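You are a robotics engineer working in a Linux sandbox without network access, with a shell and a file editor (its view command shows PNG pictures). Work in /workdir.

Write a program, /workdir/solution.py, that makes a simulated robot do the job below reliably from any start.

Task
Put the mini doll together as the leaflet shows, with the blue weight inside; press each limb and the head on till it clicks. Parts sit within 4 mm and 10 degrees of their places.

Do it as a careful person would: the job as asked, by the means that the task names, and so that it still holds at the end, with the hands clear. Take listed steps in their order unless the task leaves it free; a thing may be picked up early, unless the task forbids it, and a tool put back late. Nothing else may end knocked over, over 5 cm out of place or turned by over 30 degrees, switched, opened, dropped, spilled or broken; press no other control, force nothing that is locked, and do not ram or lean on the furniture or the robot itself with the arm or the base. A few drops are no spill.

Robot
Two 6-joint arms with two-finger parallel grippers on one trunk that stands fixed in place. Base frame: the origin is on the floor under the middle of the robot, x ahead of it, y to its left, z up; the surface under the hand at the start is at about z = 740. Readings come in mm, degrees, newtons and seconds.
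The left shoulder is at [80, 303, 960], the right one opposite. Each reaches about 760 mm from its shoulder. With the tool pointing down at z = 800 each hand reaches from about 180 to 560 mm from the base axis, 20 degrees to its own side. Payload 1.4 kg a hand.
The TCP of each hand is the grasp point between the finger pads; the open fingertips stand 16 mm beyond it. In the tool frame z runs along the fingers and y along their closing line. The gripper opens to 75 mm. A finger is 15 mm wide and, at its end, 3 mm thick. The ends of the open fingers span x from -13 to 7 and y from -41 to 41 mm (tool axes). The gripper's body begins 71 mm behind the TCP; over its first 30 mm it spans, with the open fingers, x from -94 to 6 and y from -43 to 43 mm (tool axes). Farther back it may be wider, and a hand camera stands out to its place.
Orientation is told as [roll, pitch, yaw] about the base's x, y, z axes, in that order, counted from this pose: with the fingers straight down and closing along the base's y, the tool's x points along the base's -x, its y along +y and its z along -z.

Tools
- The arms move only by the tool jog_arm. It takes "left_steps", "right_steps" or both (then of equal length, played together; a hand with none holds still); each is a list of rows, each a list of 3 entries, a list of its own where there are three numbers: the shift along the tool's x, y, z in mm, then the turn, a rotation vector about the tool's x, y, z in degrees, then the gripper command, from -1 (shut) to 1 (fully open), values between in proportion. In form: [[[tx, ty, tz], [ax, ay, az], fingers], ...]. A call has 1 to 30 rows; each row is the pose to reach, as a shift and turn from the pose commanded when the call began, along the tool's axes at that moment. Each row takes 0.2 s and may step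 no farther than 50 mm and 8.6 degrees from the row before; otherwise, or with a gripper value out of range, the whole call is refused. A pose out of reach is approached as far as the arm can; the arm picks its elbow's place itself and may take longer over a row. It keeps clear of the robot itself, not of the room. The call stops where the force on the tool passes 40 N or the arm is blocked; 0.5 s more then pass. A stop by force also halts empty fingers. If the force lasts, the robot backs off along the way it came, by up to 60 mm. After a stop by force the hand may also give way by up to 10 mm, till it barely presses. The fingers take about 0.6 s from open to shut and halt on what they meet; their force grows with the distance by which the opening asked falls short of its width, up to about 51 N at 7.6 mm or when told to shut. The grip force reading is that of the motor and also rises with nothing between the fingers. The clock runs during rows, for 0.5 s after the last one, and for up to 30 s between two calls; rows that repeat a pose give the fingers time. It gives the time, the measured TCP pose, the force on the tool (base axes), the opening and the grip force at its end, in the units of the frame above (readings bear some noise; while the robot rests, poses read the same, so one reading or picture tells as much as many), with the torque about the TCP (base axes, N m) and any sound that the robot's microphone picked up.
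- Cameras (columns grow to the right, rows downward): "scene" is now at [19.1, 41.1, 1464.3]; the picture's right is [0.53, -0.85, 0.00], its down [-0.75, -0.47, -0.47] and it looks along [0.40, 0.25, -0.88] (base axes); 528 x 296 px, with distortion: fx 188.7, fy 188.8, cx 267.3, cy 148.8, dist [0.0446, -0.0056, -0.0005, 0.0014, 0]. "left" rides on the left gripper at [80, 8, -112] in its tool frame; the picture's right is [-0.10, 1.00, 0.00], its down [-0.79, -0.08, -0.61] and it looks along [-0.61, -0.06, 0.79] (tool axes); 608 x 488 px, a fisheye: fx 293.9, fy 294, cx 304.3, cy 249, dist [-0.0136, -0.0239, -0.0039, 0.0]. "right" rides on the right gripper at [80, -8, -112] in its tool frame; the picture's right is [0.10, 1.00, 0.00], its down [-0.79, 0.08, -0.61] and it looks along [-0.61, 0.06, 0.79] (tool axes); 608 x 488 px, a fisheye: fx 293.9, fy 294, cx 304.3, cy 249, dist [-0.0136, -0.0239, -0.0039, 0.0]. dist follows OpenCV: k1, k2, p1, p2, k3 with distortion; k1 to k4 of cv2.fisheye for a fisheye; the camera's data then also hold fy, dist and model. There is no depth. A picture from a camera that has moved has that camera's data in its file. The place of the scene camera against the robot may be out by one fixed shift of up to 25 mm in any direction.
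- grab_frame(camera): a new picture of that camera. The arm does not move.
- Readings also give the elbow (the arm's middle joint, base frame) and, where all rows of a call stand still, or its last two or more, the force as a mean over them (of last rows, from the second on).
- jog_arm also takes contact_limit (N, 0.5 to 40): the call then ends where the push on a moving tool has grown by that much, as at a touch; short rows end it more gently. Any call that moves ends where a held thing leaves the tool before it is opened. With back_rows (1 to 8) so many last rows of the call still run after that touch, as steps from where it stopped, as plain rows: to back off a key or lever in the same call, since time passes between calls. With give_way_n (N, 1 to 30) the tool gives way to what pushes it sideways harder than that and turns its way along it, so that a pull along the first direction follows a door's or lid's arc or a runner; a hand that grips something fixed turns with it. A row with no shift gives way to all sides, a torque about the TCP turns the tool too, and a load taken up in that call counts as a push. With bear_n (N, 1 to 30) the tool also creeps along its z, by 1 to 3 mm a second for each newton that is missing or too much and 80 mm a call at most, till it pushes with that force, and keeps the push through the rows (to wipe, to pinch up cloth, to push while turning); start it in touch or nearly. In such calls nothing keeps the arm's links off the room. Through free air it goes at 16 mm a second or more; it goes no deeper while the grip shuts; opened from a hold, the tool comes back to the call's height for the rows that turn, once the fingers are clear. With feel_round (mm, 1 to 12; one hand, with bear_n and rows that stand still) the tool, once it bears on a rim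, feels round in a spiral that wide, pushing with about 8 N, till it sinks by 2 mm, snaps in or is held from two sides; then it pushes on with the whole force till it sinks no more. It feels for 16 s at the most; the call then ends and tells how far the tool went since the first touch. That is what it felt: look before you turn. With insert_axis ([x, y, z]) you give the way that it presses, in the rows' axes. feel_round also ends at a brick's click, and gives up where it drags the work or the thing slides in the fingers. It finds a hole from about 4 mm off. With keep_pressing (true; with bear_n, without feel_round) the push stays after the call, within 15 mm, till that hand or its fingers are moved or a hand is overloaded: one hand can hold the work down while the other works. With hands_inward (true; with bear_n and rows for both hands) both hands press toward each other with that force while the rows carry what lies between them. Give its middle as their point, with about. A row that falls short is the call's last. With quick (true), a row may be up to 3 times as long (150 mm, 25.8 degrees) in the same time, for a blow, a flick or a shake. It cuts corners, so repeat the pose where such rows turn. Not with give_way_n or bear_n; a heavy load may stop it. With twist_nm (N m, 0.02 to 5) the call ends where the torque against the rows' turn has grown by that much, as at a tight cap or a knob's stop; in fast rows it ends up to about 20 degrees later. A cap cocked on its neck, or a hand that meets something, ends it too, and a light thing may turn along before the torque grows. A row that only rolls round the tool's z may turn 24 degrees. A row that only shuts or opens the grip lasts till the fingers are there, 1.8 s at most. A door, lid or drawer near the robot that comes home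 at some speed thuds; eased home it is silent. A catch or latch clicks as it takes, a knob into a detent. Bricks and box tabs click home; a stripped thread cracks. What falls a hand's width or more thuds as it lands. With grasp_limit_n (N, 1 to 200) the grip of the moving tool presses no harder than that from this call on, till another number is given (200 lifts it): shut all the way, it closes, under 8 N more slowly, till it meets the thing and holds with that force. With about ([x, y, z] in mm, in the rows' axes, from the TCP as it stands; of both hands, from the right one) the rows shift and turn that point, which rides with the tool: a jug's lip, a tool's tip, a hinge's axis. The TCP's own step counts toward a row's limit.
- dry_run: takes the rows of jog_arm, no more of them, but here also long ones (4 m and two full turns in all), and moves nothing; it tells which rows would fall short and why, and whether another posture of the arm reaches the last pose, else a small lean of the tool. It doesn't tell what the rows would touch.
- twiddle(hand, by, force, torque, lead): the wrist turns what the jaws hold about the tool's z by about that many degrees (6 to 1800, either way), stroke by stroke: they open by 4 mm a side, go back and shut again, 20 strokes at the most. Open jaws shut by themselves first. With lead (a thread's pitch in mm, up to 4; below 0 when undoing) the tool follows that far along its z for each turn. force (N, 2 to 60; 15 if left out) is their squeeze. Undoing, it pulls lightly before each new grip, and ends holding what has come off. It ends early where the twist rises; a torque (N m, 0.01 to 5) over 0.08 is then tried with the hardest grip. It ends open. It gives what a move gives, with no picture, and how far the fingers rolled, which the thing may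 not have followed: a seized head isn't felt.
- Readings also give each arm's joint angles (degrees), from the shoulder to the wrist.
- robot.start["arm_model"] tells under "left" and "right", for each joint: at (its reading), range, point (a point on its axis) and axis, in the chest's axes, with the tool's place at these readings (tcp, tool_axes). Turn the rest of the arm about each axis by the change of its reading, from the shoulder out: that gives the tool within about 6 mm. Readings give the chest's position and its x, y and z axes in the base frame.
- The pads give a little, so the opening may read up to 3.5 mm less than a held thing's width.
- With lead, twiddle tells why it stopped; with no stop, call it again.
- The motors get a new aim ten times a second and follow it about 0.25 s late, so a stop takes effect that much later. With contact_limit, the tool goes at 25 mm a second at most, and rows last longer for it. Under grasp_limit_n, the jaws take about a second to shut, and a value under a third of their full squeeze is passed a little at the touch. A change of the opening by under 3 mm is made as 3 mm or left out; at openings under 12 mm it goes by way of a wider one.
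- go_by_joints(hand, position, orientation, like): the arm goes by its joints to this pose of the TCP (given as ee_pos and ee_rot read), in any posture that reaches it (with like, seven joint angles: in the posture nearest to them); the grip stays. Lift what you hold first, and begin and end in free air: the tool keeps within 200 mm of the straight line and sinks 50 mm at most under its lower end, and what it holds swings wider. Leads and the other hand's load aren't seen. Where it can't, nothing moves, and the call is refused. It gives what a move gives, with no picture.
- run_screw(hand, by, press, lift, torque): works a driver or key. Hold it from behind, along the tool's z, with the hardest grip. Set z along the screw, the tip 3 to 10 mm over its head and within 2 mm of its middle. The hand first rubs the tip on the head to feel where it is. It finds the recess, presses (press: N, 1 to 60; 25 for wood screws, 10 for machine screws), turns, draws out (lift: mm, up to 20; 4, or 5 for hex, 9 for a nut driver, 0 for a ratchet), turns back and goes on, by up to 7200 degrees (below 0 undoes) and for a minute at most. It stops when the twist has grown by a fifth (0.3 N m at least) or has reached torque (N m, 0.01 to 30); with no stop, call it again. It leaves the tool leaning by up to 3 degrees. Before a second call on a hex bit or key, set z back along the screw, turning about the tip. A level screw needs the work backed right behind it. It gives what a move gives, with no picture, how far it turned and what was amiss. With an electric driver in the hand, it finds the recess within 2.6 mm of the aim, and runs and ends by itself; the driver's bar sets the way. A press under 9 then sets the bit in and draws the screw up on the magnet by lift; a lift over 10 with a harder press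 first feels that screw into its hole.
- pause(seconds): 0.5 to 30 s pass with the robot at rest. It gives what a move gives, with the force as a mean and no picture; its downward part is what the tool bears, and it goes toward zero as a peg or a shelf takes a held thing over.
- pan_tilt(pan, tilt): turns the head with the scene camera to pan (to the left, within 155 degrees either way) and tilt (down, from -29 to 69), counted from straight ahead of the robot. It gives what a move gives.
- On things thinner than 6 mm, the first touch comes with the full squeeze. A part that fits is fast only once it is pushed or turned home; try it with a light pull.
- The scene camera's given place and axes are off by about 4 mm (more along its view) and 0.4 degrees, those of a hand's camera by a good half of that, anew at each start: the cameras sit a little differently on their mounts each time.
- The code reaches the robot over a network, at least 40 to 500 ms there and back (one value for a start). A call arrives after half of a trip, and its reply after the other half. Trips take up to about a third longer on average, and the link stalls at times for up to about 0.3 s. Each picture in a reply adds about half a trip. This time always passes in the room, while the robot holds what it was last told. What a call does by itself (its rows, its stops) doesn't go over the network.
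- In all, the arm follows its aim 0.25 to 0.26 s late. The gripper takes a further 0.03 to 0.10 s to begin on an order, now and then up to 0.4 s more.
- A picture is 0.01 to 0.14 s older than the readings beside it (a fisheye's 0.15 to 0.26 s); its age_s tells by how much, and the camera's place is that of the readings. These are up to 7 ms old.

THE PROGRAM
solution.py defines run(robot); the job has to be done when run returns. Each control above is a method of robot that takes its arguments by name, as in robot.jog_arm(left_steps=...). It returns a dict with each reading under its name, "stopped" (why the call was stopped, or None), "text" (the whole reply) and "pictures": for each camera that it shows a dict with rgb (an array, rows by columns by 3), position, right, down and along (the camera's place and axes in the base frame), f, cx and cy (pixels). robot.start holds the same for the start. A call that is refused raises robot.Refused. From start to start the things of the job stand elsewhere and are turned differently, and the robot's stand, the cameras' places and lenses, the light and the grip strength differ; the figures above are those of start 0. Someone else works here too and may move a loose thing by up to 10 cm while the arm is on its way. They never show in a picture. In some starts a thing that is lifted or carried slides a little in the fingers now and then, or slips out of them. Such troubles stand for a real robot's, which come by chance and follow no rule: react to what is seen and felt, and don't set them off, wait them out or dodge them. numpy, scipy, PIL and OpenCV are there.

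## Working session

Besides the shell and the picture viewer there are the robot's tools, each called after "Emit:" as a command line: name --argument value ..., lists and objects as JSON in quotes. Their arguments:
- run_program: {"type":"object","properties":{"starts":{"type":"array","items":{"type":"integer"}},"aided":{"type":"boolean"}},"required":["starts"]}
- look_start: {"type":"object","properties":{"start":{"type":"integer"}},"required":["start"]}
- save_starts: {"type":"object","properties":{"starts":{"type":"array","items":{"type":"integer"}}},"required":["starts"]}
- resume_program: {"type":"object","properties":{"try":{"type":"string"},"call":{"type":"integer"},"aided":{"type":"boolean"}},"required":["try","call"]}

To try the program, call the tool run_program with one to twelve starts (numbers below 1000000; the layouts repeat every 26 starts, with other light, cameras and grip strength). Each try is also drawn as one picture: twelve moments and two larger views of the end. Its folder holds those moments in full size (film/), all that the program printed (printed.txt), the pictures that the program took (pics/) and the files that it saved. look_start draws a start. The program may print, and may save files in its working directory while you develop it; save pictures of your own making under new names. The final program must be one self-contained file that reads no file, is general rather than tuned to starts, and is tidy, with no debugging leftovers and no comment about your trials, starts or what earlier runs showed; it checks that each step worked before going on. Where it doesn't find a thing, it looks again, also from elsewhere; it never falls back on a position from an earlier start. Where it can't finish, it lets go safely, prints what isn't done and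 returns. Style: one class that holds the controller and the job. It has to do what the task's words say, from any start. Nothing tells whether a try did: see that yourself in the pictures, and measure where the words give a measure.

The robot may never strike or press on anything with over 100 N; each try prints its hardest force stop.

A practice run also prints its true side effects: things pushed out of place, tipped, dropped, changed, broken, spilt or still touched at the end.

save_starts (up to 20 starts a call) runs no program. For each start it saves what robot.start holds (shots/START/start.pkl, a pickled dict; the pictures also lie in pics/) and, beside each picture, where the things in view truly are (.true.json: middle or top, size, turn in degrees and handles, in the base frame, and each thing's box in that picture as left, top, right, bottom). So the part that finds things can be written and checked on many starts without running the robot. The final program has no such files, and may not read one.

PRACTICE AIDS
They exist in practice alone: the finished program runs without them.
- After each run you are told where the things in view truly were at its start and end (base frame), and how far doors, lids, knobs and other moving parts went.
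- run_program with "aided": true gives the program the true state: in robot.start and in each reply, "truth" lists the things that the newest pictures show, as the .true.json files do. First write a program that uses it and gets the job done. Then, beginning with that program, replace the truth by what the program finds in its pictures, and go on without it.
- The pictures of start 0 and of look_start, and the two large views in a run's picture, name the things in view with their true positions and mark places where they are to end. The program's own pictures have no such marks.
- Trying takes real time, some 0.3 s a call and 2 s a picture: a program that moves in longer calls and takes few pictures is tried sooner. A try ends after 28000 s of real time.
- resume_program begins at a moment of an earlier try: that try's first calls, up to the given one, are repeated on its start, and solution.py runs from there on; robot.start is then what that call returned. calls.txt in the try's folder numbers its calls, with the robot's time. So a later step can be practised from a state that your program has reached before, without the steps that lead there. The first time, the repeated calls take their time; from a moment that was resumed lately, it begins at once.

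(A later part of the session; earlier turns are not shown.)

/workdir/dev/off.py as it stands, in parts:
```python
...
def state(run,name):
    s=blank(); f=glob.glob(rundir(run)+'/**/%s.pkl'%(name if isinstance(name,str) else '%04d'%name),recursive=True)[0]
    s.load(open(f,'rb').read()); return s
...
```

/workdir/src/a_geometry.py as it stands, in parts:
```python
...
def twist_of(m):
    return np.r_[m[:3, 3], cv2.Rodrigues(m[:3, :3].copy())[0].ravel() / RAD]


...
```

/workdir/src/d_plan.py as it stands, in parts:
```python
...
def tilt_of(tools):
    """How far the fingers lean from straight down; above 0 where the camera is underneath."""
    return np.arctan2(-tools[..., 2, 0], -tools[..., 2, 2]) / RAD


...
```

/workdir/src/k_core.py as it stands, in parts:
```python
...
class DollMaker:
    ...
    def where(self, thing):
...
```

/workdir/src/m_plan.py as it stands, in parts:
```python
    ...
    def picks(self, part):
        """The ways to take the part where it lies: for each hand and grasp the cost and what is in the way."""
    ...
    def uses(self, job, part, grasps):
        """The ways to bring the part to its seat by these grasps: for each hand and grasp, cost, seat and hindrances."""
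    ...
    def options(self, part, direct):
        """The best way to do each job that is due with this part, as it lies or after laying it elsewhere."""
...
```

```bash
cd /workdir; cat src/l_room.py; cat src/x_e.py; cat dev/fake.py; cat dev/q.sh; cat build.sh resume.sh
```

```text
    # ------------------------------------------------------- keeping clear

    def refresh_map(self):
        """Draws the room anew from the survey's pictures, with what is known of the arms by now."""
        shots = [(self.tool_at(hand, q) @ hand.mount, view) for hand, q, view, _ in self.shots]
        balls = [moved_balls(pose, part.model.balls) for part, pose in self.shots[-1][3]]
        self.room = map_room(shots, np.vstack(balls + [np.zeros((0, 4))]))

    def body(self, hand, tools, opening):
        """Balls of the hand and its arm at these tool poses."""
        return np.concatenate([moved_balls(tools, hand_balls(opening)),
                               arm_balls(hand.name, backward(hand.name, tools))], -2)

    def gaps(self, balls, absent=()):
        """For sets of balls, a hand's first: what is left beyond safe margins to the room, and the gap to each part."""
        centres, radii = balls[..., :3], balls[..., 3]
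        index = np.arange(balls.shape[-2])
        table = centres[..., 2] - radii - TABLE - np.select([index < FINGERS, index < HAND], [1, 4], -np.inf)
        tall = np.maximum(on_map(self.room.tall, centres), centres[..., 2] - TALL) - radii - 10
        mounts = np.hypot(centres[..., 0] - 60, np.abs(centres[..., 1]) - 300) - 70 - radii
        stand = np.minimum(box_gap(np.maximum(centres, STAND[0] * UP - 1000 * (1 - UP)), STAND) - radii - 6,
                           np.where(centres[..., 2] < 1000, mounts, np.inf))
        room = np.minimum(np.minimum(table, tall), np.where(radii < 40, stand, np.inf)).min(-1)
        parts = np.full(room.shape + (len(self.parts),), np.inf)
        for part in self.known():
            if part not in absent:
                parts[..., part.index] = ball_gaps(balls, moved_balls(self.where(part), part.model.balls), True).min(-1)
        return room, parts

    def assess(self, hand, tools, opening, close=(), absent=(), margin=3):
        """Cost of having the hand at these poses, infinite where it can't be there, and which parts are in its way.

        The hand is meant to come near the close parts; the absent ones will be gone by then.
        """
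        shape, tools = tools.shape[:-2], tools.reshape(-1, 4, 4)
        cost, blocked = np.full(len(tools), np.inf), np.zeros((len(tools), len(self.parts)), bool)
        spare = joint_margin(self.joints_for(hand, tools))
        usable = np.flatnonzero(spare > margin)
        usable = usable[joint_margin(self.joints_for(hand, raised(tools[usable], HOVER))) > 2]
        near = np.isin(np.arange(len(self.parts)), [part.index for part in close])
        for k in np.array_split(usable, len(usable) // 500 + 1):
            room, parts = self.gaps(self.body(hand, tools[k], opening), absent)
            blocked[k] = (parts < 7) & ~near
            tight = np.clip(1 - parts / np.where(near, 6, 22), 0, 1) * ~blocked[k]
            cost[k] = 0.5 * np.clip(1 - spare[k] / 22, 0, 1) ** 2 + 0.4 * (tight ** 2).sum(1)
            cost[k[(room < 0) | (parts[:, near] < 1).any(1)]] = np.inf
        return cost.reshape(shape), blocked.reshape(shape + (len(self.parts),))

    def spare(self, hand, tools, opening, absent):
        """What the hand has to spare at these poses, in room and in its joints; below 0 it can't go there."""
        room, parts = self.gaps(self.body(hand, tools, opening), absent)
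        return min(room.min() + 3, parts.min() + 1, joint_margin(self.joints_for(hand, tools)).min())

    def clearance(self, hand, path):
        """Least gap at each step of a path of readings, for the arm and what it holds."""
        tools, load, other = self.tool_at(hand, path), self.held(hand), self.other(hand)
        balls, floor = self.body(hand, tools, hand.opening if load else hand.asked), np.full(len(path), np.inf)
        if load:
            model = self.whole_model(load)
            balls = np.concatenate([balls, moved_balls(tools @ load.pose, model.balls)], 1)
            floor = apply(tools @ load.pose, model.hull)[..., 2].min(1) - TABLE
        room, parts = self.gaps(balls, self.family(load) if load else ())
        arms = arm_gaps(balls, self.body(other, self.where(other), other.opening)) - 10
        return np.min([room, floor, arms, parts.min(1)], 0)

    def route(self, hand, goal):
        """A path of readings to the goal: up, across by joints, perhaps with the arm drawn in, and down."""
        start, best = self.where(hand), (-np.inf, None)
        ends = self.clearance(hand, self.joints_for(hand, np.array([start, goal])))
        shoulder = np.array([60, 300 * SIDE[hand.name], 1030])
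        swings = azimuth(apply(np.array([start, goal]), -WRIST_TO_TCP) - shoulder)
        drawn_in = tool_pose(shoulder + apply(turn(2, swings), (250, 0, 0)), 8, swings)
        for via in ([], self.joints_for(hand, drawn_in), self.joints_for(hand, self.home(hand)[None])):
            for level in max(start[2, 3], goal[2, 3]) + np.array([-300, -60, 0, 30, 60, 100, 150, 210]):
                rises = []
                for pose in (start, goal):
                    rise = self.joints_for(hand, raised(pose, np.arange(0, max(level - pose[2, 3], 0) + 15, 15)))
                    rises.append(rise[:max(1, np.cumprod(joint_margin(rise) > 1).sum())])
                corners = [rises[0][-1], *via, rises[1][-1]]
                across = np.vstack([np.linspace(a, b, int(np.abs(b - a).max() / 2) + 2)
                                    for a, b in zip(corners, corners[1:])])
                path = np.vstack([rises[0], across, rises[1][::-1]])
                gone, left = (norm(self.tool_at(hand, path)[:, :3, 3] - pose[:3, 3]) for pose in (start, goal))
                needed = np.minimum(22, np.minimum(ends[0] - 4 + 0.2 * gone, ends[1] - 4 + 0.2 * left))
                gaps = self.clearance(hand, path)
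                spare = (gaps - needed).min() - 100 * (gaps.min() < min(ends.min(), 4) - 4)
                path = np.vstack([rises[0][2::2], across[::3], across[-1:], rises[1][::2][::-1]])
                if spare > 0:
                    return path
                best = max(best, (spare, path), key=lambda choice: choice[0])
        if best[0] < -100:
            raise Setback("no free way for the %s hand" % hand.name)
        return best[1]

    def travel(self, hand, goal):
        hand.parked = False
        self.check(hand, self.follow(hand, self.route(hand, goal)))
        if hand.adrift:
            self.anchor(hand, self.joints_for(hand, goal))

    def check(self, hand, done):
        """After a move: has the hand kept what it held, and did it get there?"""
        load = self.held(hand)
        if load and hand.opening < 3:
            self.forget(load)
            raise Setback("the %s slipped out" % load.kind)
        if not done:
            raise Setback("the %s hand was stopped" % hand.name)

    def home(self, hand):
        side = SIDE[hand.name]
        return tool_pose((300, 390 * side, 1030), 8, 20 * side)

    def park(self, hand):
        if not hand.parked:
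            self.travel(hand, self.home(hand))
            hand.parked = True

    def viewpoint(self, hand, points, distance, slope, avoid=None, opposite=None):
        """Cost and pose of the best free view of some points, from so far off and so many degrees from above.

        It keeps away from the balls to avoid, and looks across the line of sight that is given as opposite.
        """
        leans, headings, point = np.arange(-24, 65, 8), np.arange(0, 360, 10), points[0]
        offs = np.array([(80 - d * np.sin(a * RAD), y * d, d * np.cos(a * RAD) - 112)
                         for d in distance * np.array([1, 1.3, 1.8]) for a in (2, 16) for y in (-0.4, 0, 0.4)])
        tools = (tool_pose(point, leans[:, None], headings).reshape(-1, 1, 4, 4) @ shift(-offs)).reshape(-1, 4, 4)
        uv = project(hand.view, apply(inverse(tools @ hand.mount), points))
        tools = tools[(in_picture(hand.view, uv, 35) & (uv[..., 1] < 225)).all(1)]
        spare = joint_margin(self.joints_for(hand, tools))
        tools = tools[spare > 5]
        sight = point - (tools @ hand.mount)[:, :3, 3]
        cost = ((np.arccos(-unit(sight)[:, 2]) / RAD - slope) / 30) ** 2 + 1.5 * (norm(sight) / distance - 1)
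        cost += 0.3 * np.abs(apply(inverse(tools), point)[:, 1]) / distance + np.clip(1 - spare[spare > 5] / 20, 0, 1)
        if opposite is not None:
            cost += 2 * (unit(sight[:, :2]) @ unit(opposite[:2])) ** 2
        for k in np.array_split(np.argsort(cost), len(cost) // 200 + 1):
            balls = self.body(hand, tools[k], OPEN)
            room, parts = self.gaps(balls)
            free = (room > 8) & (parts.min(1) > 22)
            if avoid is not None:
                rays = point - sight[k, None] * np.linspace(0.15, 0.9, 14)[:, None]
                free &= arm_gaps(balls, avoid, True) > 40 + 8 * min(self.setbacks, 5)
                rays = np.dstack([rays, np.zeros(rays.shape[:2])])
                free &= ball_gaps(rays, avoid).min(1) > 12
                free &= ball_gaps(rays, moved_balls(self.where(self.torso), self.whole_model(self.torso).balls)).min(1) > 4
            if free.any():
                return cost[k][free][0], tools[k][free][0]
        return np.inf, None

    # ---------------------------------------------------------------- finding

    def missing(self):
        return [part for part in self.parts if part.parent is None and part.pose is None]

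    def unsure(self):
        return [part for part in self.parts if part.parent is None and part.last_seen is not None]

    def survey(self):
        """Looks over the table from high up with both hands, and maps it."""
        for hand in self.hands:
            self.anchor(hand, hand.q)
            self.check(hand, self.slide(hand, raised(self.where(hand), max(1000 - self.where(hand)[2, 3], 1)), step=30))
        for hand in sorted(self.hands, key=lambda h: SIDE[h.name] * self.where(h)[1, 3]):
            self.park(hand)
        for hand in self.hands:
            side = SIDE[hand.name]
            for x, y, tilt, heading in SURVEY:
                self.travel(hand, tool_pose((x, y * side, 1030), tilt, heading * side))
                self.look(hand)
                self.shots.append((hand, hand.q, hand.view, []))
            self.park(hand)
        self.shots[-1][3].extend((part, self.where(part)) for part in self.known())
        self.refresh_map()

    def visit(self, points, distance, slope, *wanted, any_way=False, opposite=None):
        """Looks at some points with the free hand that has the better view; gives the picture, if there is one."""
        views = [self.viewpoint(hand, points, distance, slope, opposite=opposite) + (hand,)
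                 for hand in self.hands if not self.held(hand)]
        _, tool, hand = min(views, key=lambda view: view[0] + 0.3 * view[2].parked)
        if tool is None:
            return None
        self.park(self.other(hand))
        self.travel(hand, tool)
        self.look(hand, *wanted, any_way=any_way)
        return hand.view

    def overlook(self, spot, distance, slope, any_way, opposite=None):
        """Takes in a spot of the table with its surroundings; gives the places of things that were not recognised."""
        around = spot + distance * 0.22 * np.array([(0, 0, 0), (1, 0, 0), (0, 1, 0), (-1, 0, 0), (0, -1, 0)])
        view = self.visit(around, distance, slope, any_way=any_way, opposite=opposite)
        return [stray for stray in (view.strays if view else []) if on_map(self.room.flat * 1.0, stray[None]) > 0.5]

    def confirm(self, part):
        """Looks closely, from two sides, at how a part lies that had been lost."""
        sight = self.random.normal(size=3)
        for slope in (20, 40):
            if part.pose is not None:
                middle = apply(self.where(part), self.whole_model(part).hull.mean(0))
                self.overlook(middle, 130 + 1.5 * part.model.radius, slope, True, sight)
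                sight = np.cross(sight, UP)
        if part.pose is not None:
            part.last_seen = None

    def search(self, *wanted):
        """Looks down on one spot of the table after another, and closely at what it can't tell, till these parts are found."""
        spots = MAP[4::16, 4::16][self.room.flat[4::16, 4::16]]
        spots = spots[np.minimum(*(norm(spots[:, :2] - (60, y)) for y in (300, -300))) < 760]
        hints = [np.r_[apply(part.last_seen, part.model.middle)[:2], TABLE] for part in wanted
                 if part.last_seen is not None]
        centre = np.mean(hints or [self.where(p)[:3, 3] for p in self.known()] or [(450, 0, TABLE)], 0)
        views = [(spot, 290, 15, False) for spot in hints + sorted(spots, key=lambda s: norm(s - centre))[:18]]
        examined = []
        while views and any(part.pose is None for part in wanted):
            for stray in self.overlook(*views.pop(0), self.random.normal(size=3)):
                if len(examined) < 6 and all(norm(stray - spot) > 50 for spot in examined):
                    examined.append(stray)
                    views[:0] = [(stray, 200, slope, True) for slope in (10, 30, 20)]
        return all(part.pose is not None for part in wanted)


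class E(Trial):
    def tell(s, part):
        key = part.kind.split()[-1]
        s.say('TRUTH', [{k: v for k, v in t.items() if k in ('centre', 'tilt', 'yaw')} for t in s.robot.truth if t['name'].endswith(key)])
    def confirm(s, part):
        super().confirm(part); s.tell(part)
        if part.pose is not None: s.say('LIES', part.kind, 'up', s.where(part)[2, :3], 'middle', apply(s.where(part), part.model.middle))
    def upset(s, part):
        if part.kind != 'leg':
            way = FALLEN[part.kind][s.random.integers(len(FALLEN[part.kind])) if part.kind == 'head' else 12 if part.kind == 'torso' else 0]
            way = raised(way, -apply(way, part.model.hull)[:, 2].min())
        g = s.picks(part)
        cost = g.cost + 5 * s.bother(g.blocked)
        if part.kind == 'leg':
            turns = [about(part.model.middle, np.r_[0, 0, 0, a, 0, 0]) for a in (-40, 40)]
        else:
            a = {'weight': 30, 'soother': 80, 'head': 50, 'torso': 45}.get(part.kind, 100)
            turns = None
        best = None
        for hand, k in s.best_grasps(cost, 200):
            tool = s.where(part) @ g.tools[k]
            for T in ([s.where(part) @ t for t in turns] if turns else [tool @ turn(1, b) @ inverse(g.tools[k]) for b in (a, -a)]):
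                T = shift(apply(s.where(part), part.model.middle) - apply(T, part.model.middle)) @ T
                b = moved_balls(T @ g.tools[k], hand_balls(HOLDS[part.kind][0]))
                low = min(apply(T, part.model.hull)[:, 2].min(), (b[:, 2] - b[:, 3]).min() - 3)
                T = raised(T, TABLE + 3 - low)
                c, bl = s.assess(hand, (T @ g.tools[k])[None], HOLDS[part.kind][0], absent=[part])
                if c[0] < np.inf and not bl.any() and apply(T, part.model.hull)[:, 2].min() < TABLE + 22: best = hand, k, T; break
            if best: break
        if not best: return s.say('CANT UPSET', part.kind)
        hand, k, T = best
        s.pick(hand, part, g.tools[k])
        s.travel(hand, raised(T @ inverse(part.pose), 30)); s.slide(hand, T @ inverse(part.pose), step=5)
        s.set_grip(hand, HOLDS[part.kind][0]); s.forget(part); s.say('DROPPED', part.kind); s.withdraw(hand)
        s.search(part); s.confirm(part)


def run(robot):
    s = E(robot)
    s.survey()
    if s.missing(): s.search(*s.missing())
    x = [t for t in robot.start['truth']]
    n = min(range(4), key=lambda i: norm(s.where(s.torso)[:2, 3] - SPOTS[i]))
    for k in [(3, 2, 7), (5, 1, 4), (0, 7, 6), (4, 1, 2)][n]:
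        try: s.upset(s.parts[k])
        except Setback as e: s.say('Setback', e); s.recover()
    s.run()
SPOTS=[[534.0, 263.0], [381.0, 165.0], [519.0, -178.0], [464.0, 153.0]]
from off import *
import time,traceback
class Fake(DollMaker):
    def setup(s,n,seed=0):
        s.room,poses=pickle.load(open('/workdir/tmp/room%d.pkl'%n,'rb')); s.log=[]; s.n=n; s.film=[]; s.random=np.random.default_rng(seed); s.calls=0; s.looks=0
        T=truth(n); d=np.median([min((p[:3,3]-P[:3,3] for k,P in T),key=norm) for p in poses if p is not None],0)*(1,1,0)
        for p,P in zip(s.parts,poses):
            if P is None: P=shift(d)@max((Q for k,Q in T if k==p.kind),key=lambda Q:min(norm(Q[:3,3]+d-x[:3,3]) for x in poses if x is not None))
            P=shift(P[0,3],P[1,3],TABLE)@turn(2,azimuth(P[:3,0]))@REST[p.kind]; s.assume(p,None,P,1,1)
        for h in s.hands: h.q=s.joints_for(h,s.home(h)); h.command=forward(h.name,h.q); h.parked=True; h.adrift=False; h.band*=0; h.view=Record(focal=np.array([294., 294]), centre=np.array([304., 246]), lens=[0, -.0039, -.0239, -.0136, 1], green=np.zeros((488, 608)))
    def survey(s): pass
    def refresh_map(s): pass
    def put_on_table(s,part):
        P=s.where(part)
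        if (P@inverse(REST[part.kind]))[2,2]>.9: part.pose=shift(P[0,3],P[1,3],TABLE)@turn(2,azimuth(P[:3,0]))@REST[part.kind]
    def look(s,hand,*w,**k):
        s.looks+=1
        for p in s.parts: p.fit=Record(good=True)
        return True
    def follow(s,hand,path,learn=True,extra=0):
        s.calls+=1; m=joint_margin(path).min()
        if m<0: s.log.append('LIMIT%.0f'%m)
        hand.q=path[-1].copy(); hand.command=forward(hand.name,hand.q); hand.opening=hand.asked or hand.opening; return True
    def play(s,plans,**o): s.clicked=True; return True
    def watch(s,plan,t=0):
        s.looks+=2
        if plan.part is s.soother and s.offset(plan)[0]<1: s.clicked=True
    def strain(s,*a): return np.zeros(6)
    def set_grip(s,hand,o,*a,**k): hand.opening=o or max(hand.asked-26,8); hand.asked=o; return True
    def shot(s): s.film.append(([(p.kind,moved_balls(s.where(p),p.model.balls)) for p in s.known()],[s.body(h,s.where(h),h.opening) for h in s.hands],s.log[-1]))
    def pick(s,hand,part,grasp):
        s.log.append('%s:%s(%d)'%(hand.name[0].upper(),part.kind.replace('left ','l').replace('right ','r'),round(float(tilt_of(s.where(part)@grasp))))); super().pick(hand,part,grasp); s.shot()
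    def put_down(s,hand,part,st):
        s.log[-1]+='>%d,%d,%d'%(st[0,3],st[1,3],azimuth(st[:3,0])); super().put_down(hand,part,st); s.shot()
    def engage(s,plan):
        super().engage(plan); s.log[-1]+='*%d%s'%(tilt_of(s.where(plan.hand)),'' if len(plan.watchers)>1 else ' NOOBS'); s.shot()
        g=ball_gaps(*[s.body(h,s.where(h),h.opening) for h in s.hands]).min()
        if g<10: s.log.append('ARMS%.0f'%g)
    def route(s,hand,goal):
        path=super().route(hand,goal); c=s.clearance(hand,path).min()
        if c<3:
            cs=s.clearance(hand,path); k=cs.argmin(); b=s.body(hand,forward(hand.name,path[k]),hand.opening if s.held(hand) else hand.asked); room,parts=s.gaps(b,s.family(s.held(hand)) if s.held(hand) else ()); o=s.other(hand)
            s.log.append('CLOSE%.0f[%s %d/%d room%.0f %s%.0f arms%.0f]'%(c,hand.name[0],k,len(path),room,s.parts[parts.argmin()].kind,parts.min(),ball_gaps(b,s.body(o,s.where(o),o.opening)).min()))
        return path
def draw(s):
    ims=[]
    for parts,hands,name in s.film:
        r=s.room; im=cv2.resize(np.dstack([(r.tall<0)*155,(r.edge>0)*60+r.flat*30,r.flat*(r.edge<=0)*100]).astype(np.uint8)[10:95,45:145],None,fx=4,fy=4,interpolation=0)
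        def circ(b,c,t): 
            for x,y,z,q in b: cv2.circle(im,(int((y+455)*.4),int((x+5)*.4)),int(q*.4),c,t)
        for k,b in parts: circ(b,{'weight':(255,100,0),'soother':(255,255,0),'torso':(255,255,255),'head':(50,80,160)}.get(k,(120,160,255)),-1)
        for b in hands: circ(b[::2],(160,160,160),1)
        ims.append(im[::-1,::-1].copy())
    sheet(ims,[f[2] for f in s.film],n=5)
def job(n,seed=0,show=False):
    s=maker(survey_replies(0)[0],Fake); s.setup(n,seed); t=time.time()
    try:
        for i in range(24):
            if not s.jobs: break
            plan=s.prepare()
            if plan: s.assemble(plan)
    except Setback as e:
        s.log.append('SETBACK %s'%e)
        if show: traceback.print_exc()
    print('%2d %3.0fs moves %d left %d |'%(n,time.time()-t,sum('>' in l for l in s.log),len(s.jobs)),' '.join(s.log),flush=True)
    if show: draw(s); print(s.calls,s.looks)
    return s
def j2(n): job(n%26,n//26)
if __name__=='__main__':
    if len(sys.argv)==2: job(int(sys.argv[1])%26,int(sys.argv[1])//26,True)
    else:
        from multiprocessing import Pool
        Pool(2).map(j2,[int(a) for a in sys.argv[1:]] or range(26),1)
#!/bin/sh
# q.sh RUN: the main events of every start of a run
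for d in /workdir/runs/$1*; do echo "== $d"; sed '/^Traceback/,$d' $d/printed.txt | grep -v -e ' look ' -e ' read ' -e ' settle ' -e 'heard: snap' -e ' picked ' -e ' put ' -e ' HOLD' -e ' JOB ' -e ' done ' -e 'SNAP$'| awk '/DROPPED|PICK/{p=1} p' | sed "s/  */ /g; s/\([0-9]\)\.[0-9]* /\1 /g; s/\([0-9]\)\.[0-9]*\]/\1]/g; s/'centre': //g; s/'yaw': //g; s/'tilt': /t/g; s/\.0,/,/g; s/('\([a-z_]*\)', [0-9]*)/\1/g; s/ at \[[^]]*\]//g" | cut -c1-130 | awk '{k=$0; sub(/^#[0-9]* /,"",k); if(k==a||k==b){}else print; b=a; a=k}' | tr '\n' ';'; echo; done
#!/bin/sh
cd /workdir/src; cat [a-w]_*.py "$@" > ../solution.py
#!/bin/sh
# resume.sh RUN STATE files...
r=$(ls -d runs/$1* | head -1); f=$(find $r -name "$2.pkl" | head -1); shift; shift
python3 -c "import base64,zlib;print('\nimport base64,zlib\nBLOB=zlib.decompress(base64.b64decode(%r))'%base64.b64encode(zlib.compress(open('$f','rb').read())).decode())" > src/z_blob.py
./build.sh x_dev.py z_blob.py "$@"
```

```bash
cd /workdir/dev; cat off.py; ls ../runs/047_start7/dbg/P* ../runs/047_start9/dbg/P* ../runs/047_start10/dbg/P* | xargs -n1 basename | tr '\n' ' '; cat ed.py; ./q.sh 047 | cut -c1-3000
```

```text
"""offline access to logged states and pictures"""
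import sys,glob,pickle,cv2,numpy as np,os
src=''.join(open(f).read() for f in sorted(glob.glob('/workdir/src/[a-w]_*.py')))+open('/workdir/src/x_dev.py').read()
exec(compile(src,'all','exec'),globals())
_M=None
def blank():
    global _M
    s=Trial.__new__(Trial); s.robot=Record(n=0)
    if _M is None: _M=build_models()
    s.models=_M; return s
def rundir(run): return sorted(glob.glob('/workdir/runs/%s*'%run))[0]
def state(run,name):
    s=blank(); f=glob.glob(rundir(run)+'/**/%s.pkl'%(name if isinstance(name,str) else '%04d'%name),recursive=True)[0]
    s.load(open(f,'rb').read()); return s
def pic(run,n):
    p=pickle.load(open(glob.glob(rundir(run)+'/**/%04d.pic'%n,recursive=True)[0],'rb')); p['rgb']=cv2.imdecode(p['rgb'],1); return p
def both(run,n):
    s=state(run,n); p=pic(run,n); h=s.hands[p['hand']=='right']; v=make_view(p,h.table); v.hand=h; return s,v
def overlay(s,v,fits,k=3,reach=3):
    im=cv2.resize((255*(v.rgb/255.)**.7).astype(np.uint8),None,fx=k,fy=k,interpolation=cv2.INTER_CUBIC); pts=[]
    for p,pose in fits:
        l=outline(v,p.model,pose,s.surroundings(v,p))
        if len(l.point)<3: continue
        find_edges(v,l,reach); uvs=project(v,l.point); pts.append(uvs)
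        for uv,q,o in zip(uvs,l.sure,l.offset):
            cv2.circle(im,tuple(np.round(uv*k+(k-1)/2).astype(int).tolist()),1,(80,80,255) if q<.3 else (0,255,0) if abs(o)<1 else (255,0,0),-1)
    if not pts: return cv2.resize(im,(600,600))[...,::-1].copy()
    pts=np.vstack(pts); c=(pts.min(0)+pts.max(0))/2; r=max((pts.max(0)-pts.min(0)).max()/2+12,30)
    return cv2.resize(cv2.getRectSubPix(im,(int(2*r*k),)*2,tuple((c*k).tolist())),(600,600),interpolation=cv2.INTER_AREA)[...,::-1].copy()
def sheet(ims,names=None,n=3,f='/workdir/tmp/a.png'):
    for im,t in zip(ims,names or []): cv2.putText(im,t,(5,20),0,.6,(0,255,255),2)
    while len(ims)%n: ims.append(ims[0]*0)
    cv2.imwrite(f,np.vstack([np.hstack(ims[i:i+n]) for i in range(0,len(ims),n)]))
LAY=pickle.load(open('/workdir/tmp/layouts.pkl','rb'))
def truth(n): return [true_pose(t) for t in LAY[n%26] if 'shirt' not in t['name'] and 'leaf' not in t['name']]
def reading(name,q,opening=75.):
    tool=forward(name,q); r=tool@DOWN
    return {name+'_ee_pos':tool[:3,3],name+'_ee_rot':np.array([np.arctan2(r[2,1],r[2,2]),-np.arcsin(r[2,0]),np.arctan2(r[1,0],r[0,0])])/RAD,name+'_grip_width':opening,name+'_contact_force':[0,0,0]}
def survey_replies(n):
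    d='/workdir/runs/%s_start%d'%('025' if n<12 else '026' if n<24 else '027',n); out=[]
    for f in sorted(glob.glob(d+'/dbg/*.pic')):
        st=pickle.loads(pickle.loads(open(f[:-4]+'.pkl','rb').read())[1]); p=pickle.load(open(f,'rb')); p['rgb']=cv2.imdecode(p['rgb'],1)
        r={'pictures':{p['hand']:p},'hand':p['hand'],'name':f[-8:-4],'mounts':[h.mount for h in st['hands']]}
        for h in st['hands']: r.update(reading(h.name,h.q,h.opening))
        out.append(r)
    return out
def maker(first,cls=None):
    """a DollMaker that starts at these readings"""
    blank(); globals()['build_models']=lambda:_M
    start=dict(first,pictures={})
    for name,m in zip(SIDE,first['mounts']):
        c=shift(first[name+'_ee_pos'])@turn(2,first[name+'_ee_rot'][2])@turn(1,first[name+'_ee_rot'][1])@turn(0,first[name+'_ee_rot'][0])@DOWN@m
        start['pictures'][name]=dict(position=c[:3,3],along=c[:3,2],down=c[:3,1])
    return (cls or DollMaker)(Record(start=start))
P0099.pkl P0140.pkl P0186.pkl P0240.pkl P0293.pkl P0376.pkl P0397.pkl P0444.pkl P0493.pkl P0562.pkl P0633.pkl P0668.pkl P0778.pkl P0795.pkl P0837.pkl P0868.pkl P0910.pkl P0997.pkl P1042.pkl P1044.pkl P1046.pkl P1047.pkl P1048.pkl P1049.pkl P1050.pkl P1051.pkl P1053.pkl P1054.pkl P1055.pkl P1056.pkl P1059.pkl P1060.pkl P1061.pkl P0070.pkl P0107.pkl P0149.pkl P0177.pkl P0195.pkl P0242.pkl P0331.pkl P0401.pkl P0441.pkl P0477.pkl P0556.pkl P0596.pkl P0682.pkl P0723.pkl P0755.pkl P0757.pkl P0758.pkl P0760.pkl P0762.pkl P0764.pkl P0766.pkl P0767.pkl P0768.pkl P0770.pkl P0772.pkl P0774.pkl P0775.pkl P0776.pkl P0778.pkl P0070.pkl P0117.pkl P0148.pkl P0199.pkl P0267.pkl P0301.pkl P0366.pkl P0442.pkl P0497.pkl P0544.pkl P0589.pkl P0631.pkl P0724.pkl P0775.pkl P0777.pkl P0779.pkl P0781.pkl P0782.pkl P0784.pkl P0786.pkl P0787.pkl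 P0788.pkl P0790.pkl P0791.pkl P0792.pkl P0793.pkl P0795.pkl P0796.pkl def sub(f,a,b,c=1):
    f='/workdir/src/'+f; s=open(f).read(); assert s.count(a)>=1,(f,a); assert c==0 or s.count(a)==c,(f,a,s.count(a)); open(f,'w').write(s.replace(a,b))
def cut(f,a,b,new):
    """replace from the start of a up to (not including) b"""
    f='/workdir/src/'+f; s=open(f).read(); i=s.index(a); j=s.index(b,i+1) if b else len(s); open(f,'w').write(s[:i]+new+s[j:])
== /workdir/runs/047_start10
#38 PICK left leg tilt 16;#56 FORGET leg;#56 DROPPED leg;#61 FOUND leg [ 492 -35 755 -2 129 -117] merit 0.93;#68 TRUTH [{[435, 289, 758], 23, t90}, {[452, -43, 752], -85, t95}];#68 LIES leg up [-0 -1 -0] middle [450 -40 752];#68 CANT UPSET head;#68 PICK left weight tilt 16;#91 FORGET weight;#91 DROPPED weight;#95 FOUND weight [ 490 151 751 -122 6 -120] merit 0.93;#99 TRUTH [{[532, 152, 751], -87, t90}];#99 LIES weight up [ 0 -0 -0] middle [537 149 751];#99 PICK left torso tilt 24;#101 FORGET soother;#101 FOUND soother [613 -89 740 -0 0 0] merit 0.92;#114 PUT [491 69 740 -0 0 163];#137 FOUND leg [ 491 -33 754 4 0 -176] merit 0.78;#140 TRUTH [{[607, -91, 748], 166, t0}];#140 LIES soother up [-0 -0 1] middle [609 -92 747];#140 PICK left weight tilt 8;#161 PUT [525 150 751 -76 -61 -61];#174 FORGET weight;Setback: the weight is lost;#174 RECOVER [prepare, prepare, restage, move, move_by_stage, move, put_down, where];#180 FOUND weight [524 151 749 -74 -60 -63] merit 0.91;#186 TRUTH [{[524, 194, 751], -1, t90}];#186 LIES weight up [ 0 -0 0] middle [525 191 750];#186 PICK left weight tilt 48;#208 PUT [557 168 740 0 0 111 ];#225 FORGET weight;Setback: the weight is lost;#225 RECOVER [prepare, prepare, restage, move, put_down, where];#233 FOUND weight [559 170 740 0 0 109] merit 0.90;#240 TRUTH [{[557, 172, 781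], 147, t180}];#240 LIES weight up [-0 0 1] middle [558 170 780];#240 PICK left weight tilt 24;#293 PICK left leg tilt 48;#376 PICK right leg tilt 48;#384 FORGET leg;Setback: the leg is not where it was;#384 RECOVER [assemble, assemble, pick, pick, grip, find_in_place];#392 FOUND leg [ 491 -35 755 -2 124 -122] merit 0.92;#397 TRUTH [{[435, 119, 760], 176, t90}, {[452, -43, 752], -85, t95}];#397 LIES leg up [-0 -1 0 ] middle [450 -41 752];#397 PICK right leg tilt 48;#415 PUT [445 -82 740 14 -89 14];#432 FORGET leg;Setback: the leg is lost;#432 RECOVER [prepare, prepare, restage, move, move_by_stage, move, put_down, where];#437 FOUND leg [448 -79 740 15 -89 14] merit 0.89;#444 TRUTH [{[435, 119, 760], 176, t90}, {[445, -82, 781], -161, t0}];#444 LIES leg up [ 1 -0 -0] middle [444 -80 780];#444 PICK right leg tilt 56;#464 PUT [446 -61 753 0 -0 -84];#483 FORGET leg;Setback: the leg is lost;#483 RECOVER [prepare, prepare, restage, move, put_down, where];#488 FOUND leg [448 -62 754 -0 -1 -85] merit 0.93;#493 TRUTH [{[435, 119, 760], 176, t90}, {[454, -104, 758], 102, t90}];#493 LIES leg up [0 0 1 ] middle [ 452 -102 756];#493 PICK right leg tilt 48;#562 PICK right left arm tilt 48;#633 PICK left right arm tilt 32;#651 PUT [658 321 752 -5 -4 163];#668 PICK left right arm tilt 44;Setback: the right arm won't enter;#766 RECOVER [assemble, assemble, engage];#778 PICK left right arm tilt 39;#780 PUT [ 459 -140 752 -5 -0 107];#795 PICK left torso tilt 24;#816 PUT [419 100 740 0 0 13];#837 PICK right right arm tilt 16;#854 PUT [ 457 -128 752 3 5 -149];#868 PICK right right arm tilt 48;Setback: lost sight of the right arm or of the doll;#901 RECOVER [assemble, ass
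== /workdir/runs/047_start7
#39 PICK left leg tilt 16;#61 FORGET leg;#61 DROPPED leg;#65 FOUND leg [508 169 754 0 0 168] merit 0.95;#70 TRUTH [{[469, 181, 758], -5, t90}, {[496, -18, 758], -1, t90}];#70 LIES leg up [0 0 1 ] middle [467 176 756];#70 CANT UPSET weight;#70 CANT UPSET soother;#70 PICK left torso tilt 48;#87 PUT [ 524 -129 740 0 0 -179];#107 PICK left weight tilt 60;#128 PUT [473 60 740 -0 0 -59];#149 PICK right weight tilt 24;Setback: the weight has slid in the fingers;#174 RECOVER [assemble, assemble, check_grasp];#177 PICK right weight tilt 23;#177 PUT [ 466 -214 740 0 0 -68];#195 PICK right weight tilt 24;#242 PICK right leg tilt 48;#331 PICK left leg tilt 48;#401 PICK right torso tilt 24;#421 PUT [518 -91 740 -0 0 172];#441 PICK right left arm tilt 48;#463 PUT [ 556 -207 752 5 -0 -96];#556 PICK left right arm tilt 32;#575 PUT [619 196 752 -5 -3 147];#596 PICK left right arm tilt 48;#682 PICK right head tilt 40;Setback: lost sight of the head or of the doll;#713 RECOVER [assemble, assemble, watch, watch];#723 PICK right head tilt 39;Setback: no way to move the doll;#755 RECOVER [prepare, prepare, restage, move, clear_away, place_doll];Not fitted: soother;
== /workdir/runs/047_start8
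#37 PICK right leg tilt 32;#63 FORGET leg;#63 DROPPED leg;#67 FOUND leg [547 69 755 2 129 118] merit 0.92;#73 TRUTH [{[485, 267, 758], 17, t90}, {[506, 81, 752], 85, t95}];#73 LIES leg up [-0 1 -0] middle [506 75 751];#73 PICK left torso tilt 16;#89 PUT [498 157 740 0 -0 175];#103 PICK left weight tilt 16;#145 PICK left leg tilt 48;#209 PICK right leg tilt 48;#229 PUT [424 -35 740 35 -84 35];#240 FORGET leg;Setback: the leg is lost;#240 RECOVER [prepare, prepare, restage, move, move_by_stage, move, put_down, where];#245 FOUND leg [429 -34 740 36 -85 35] merit 0.94;#251 TRUTH [{[441, 194, 760], -116, t90}, {[429, -34, 781], -135, t0}];#251 LIES leg up [ 1 0 -0] middle [427 -35 780];#251 PICK right leg tilt 56;#266 PUT [406 -27 753 -0 0 -83];#280 FORGET leg;Setback: the leg is lost;#280 RECOVER [prepare, prepare, restage, move, put_down, where];#286 FOUND leg [410 -26 754 -0 -1 -84] merit 0.96;#291 TRUTH [{[441, 194, 760], -116, t90}, {[416, -64, 758], 102, t90}];#291 LIES leg up [0 0 1 ] middle [413 -65 757];#291 PICK right leg tilt 48;#359 PICK left left arm tilt 40;#376 PUT [ 608 20 752 5 -1 -126];#390 PICK right left arm tilt 44;#483 PICK left right arm tilt 40;#502 PUT [647 160 752 -5 -2 130];#517 PICK left right arm tilt 48;#606 PICK right head tilt 32;#624 PUT [459 -29 740 -0 -0 171];#640 PICK left head tilt 16;#695 PICK right soother tilt -24;
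== /workdir/runs/047_start9
#38 PICK right torso tilt 24;#61 FORGET torso;#61 DROPPED torso;#66 FOUND torso [ 507 -201 769 54 -80 22] merit 0.79;#70 TRUTH [{[477, -239, 763], 140, t95}];#70 LIES torso up [ 0 0 -0] middle [ 475 -238 766];#70 CANT UPSET soother;#70 CANT UPSET right arm;#70 PICK right torso tilt 52;#88 PUT [ 506 -185 740 -0 -0 111];#105 FORGET torso;Setback: the torso is lost;#105 RECOVER [prepare, prepare, place_doll, move, put_down, where];#110 FOUND torso [ 511 -184 740 0 -0 111] merit 0.81;#117 TRUTH [{[514, -187, 788], -160, t0}];#117 LIES torso up [ 0 -0 1] middle [ 510 -181 788];#117 PICK right torso tilt 24;#132 PUT [ 524 -113 740 -0 -0 -179];#148 PICK right weight tilt 24;#199 PICK left leg tilt 48;#255 pulse leg (8, 0) True ;#267 PICK right head tilt 24;#287 PUT [ 521 -327 740 -0 -0 -132];#301 PICK right leg tilt 48;#353 pulse leg (8, 0) True ;#366 PICK left right arm tilt 48;#442 PICK left torso tilt 44;#473 PUT [ 580 -1 740 0 0 -177 ];#521 PUT [ 547 96 740 -0 0 -177];#544 PICK left torso tilt 24;#569 PUT [548 92 740 0 -0 174];#589 PICK right left arm tilt 32;#610 PUT [ 611 -53 752 5 -1 -114];#631 PICK right left arm tilt 48;#724 PICK right head tilt 48;Setback: no way to move the doll;#775 RECOVER [prepare, prepare, restage, move, clear_away, place_doll];Not fitted: soother;
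```

```bash
cd /workdir/dev; export OMP_NUM_THREADS=1 OPENBLAS_NUM_THREADS=1; cat > w1.py <<'E'
from off import *
import gc
for run,name in (('047_start7','P0755'),('047_start9','P0775'),('047_start10','P1042')):
    s=state(run,name); s.depth=0
    print(run, 'doll',twist_of(s.where(s.torso)),'soother',twist_of(s.where(s.soother)), 'moves',[p.moves for p in s.parts])
    g=s.picks(s.torso); print(' doll grasps',len(g.tools),'feasible',np.isfinite(g.cost).sum(1), 'unblocked',(np.isfinite(g.cost)&~g.blocked.any(-1)).sum(1))
    g=s.picks(s.soother); print(' soother grasps',len(g.tools),'feasible',np.isfinite(g.cost).sum(1), 'unblocked',(np.isfinite(g.cost)&~g.blocked.any(-1)).sum(1))
    for d in (True,False):
        for p in s.options(s.soother,d): print('  option',d,p.cost,p.hand.name,p.blocked.nonzero()[0],tilt_of(s.where(s.soother)@p.grasp))
    u=s.uses(s.jobs[0],s.soother,g); print(' uses',np.isfinite(u.cost).sum(1), sorted(set(tilt_of(s.where(s.soother)@g.tools[np.isfinite(u.cost).any(0)]).round())))
E
python3 w1.py
```

```text
047_start7 doll [519.09 -91.36 741.34   0.38  -0.24 172.66] soother [603.76 -74.51 739.89   0.1   -0.03  -0.69] moves [0, 0, 0, 0, 0, 0, 0, 0]
 doll grasps 420 feasible [0 0] unblocked [0 0]
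 soother grasps 408 feasible [15 60] unblocked [0 0]
  option True 15.847742569997726 left [1 6] 48.0
  option False 1.703472222222222 left [] -31.970567770689478
 uses [288 105] [np.float64(-32.0), np.float64(-24.0), np.float64(-16.0), np.float64(-8.0), np.float64(-0.0), np.float64(8.0), np.float64(16.0), np.float64(24.0), np.float64(32.0), np.float64(40.0), np.float64(44.0), np.float64(48.0)]
047_start9 doll [548.1   92.79 740.97   0.28  -0.61 172.01] soother [629.05  79.29 739.79   0.02   0.06  -0.71] moves [0, 0, 0, 0, 0, 0, 0, 0]
 doll grasps 420 feasible [0 0] unblocked [0 0]
 soother grasps 408 feasible [53  0] unblocked [0 0]
  option True inf left [] -32.0
  option False 1.703472222222222 left [] -32.05627298895618
 uses [ 72 288] [np.float64(-32.0), np.float64(-24.0), np.float64(-16.0), np.float64(-8.0), np.float64(0.0), np.float64(8.0), np.float64(16.0), np.float64(24.0), np.float64(32.0), np.float64(40.0), np.float64(44.0), np.float64(48.0)]
047_start10 doll [412.82 102.08 740.62  -0.51   0.57  11.14] soother [606.12 -89.09 739.47   0.02   0.13  -0.66] moves [0, 0, 0, 0, 0, 0, 0, 0]
 doll grasps 420 feasible [0 0] unblocked [0 0]
 soother grasps 408 feasible [10 68] unblocked [10 68]
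  option True inf left [] -32.0
  option False inf left [] -32.127483034165934
 uses [0 0] []
```

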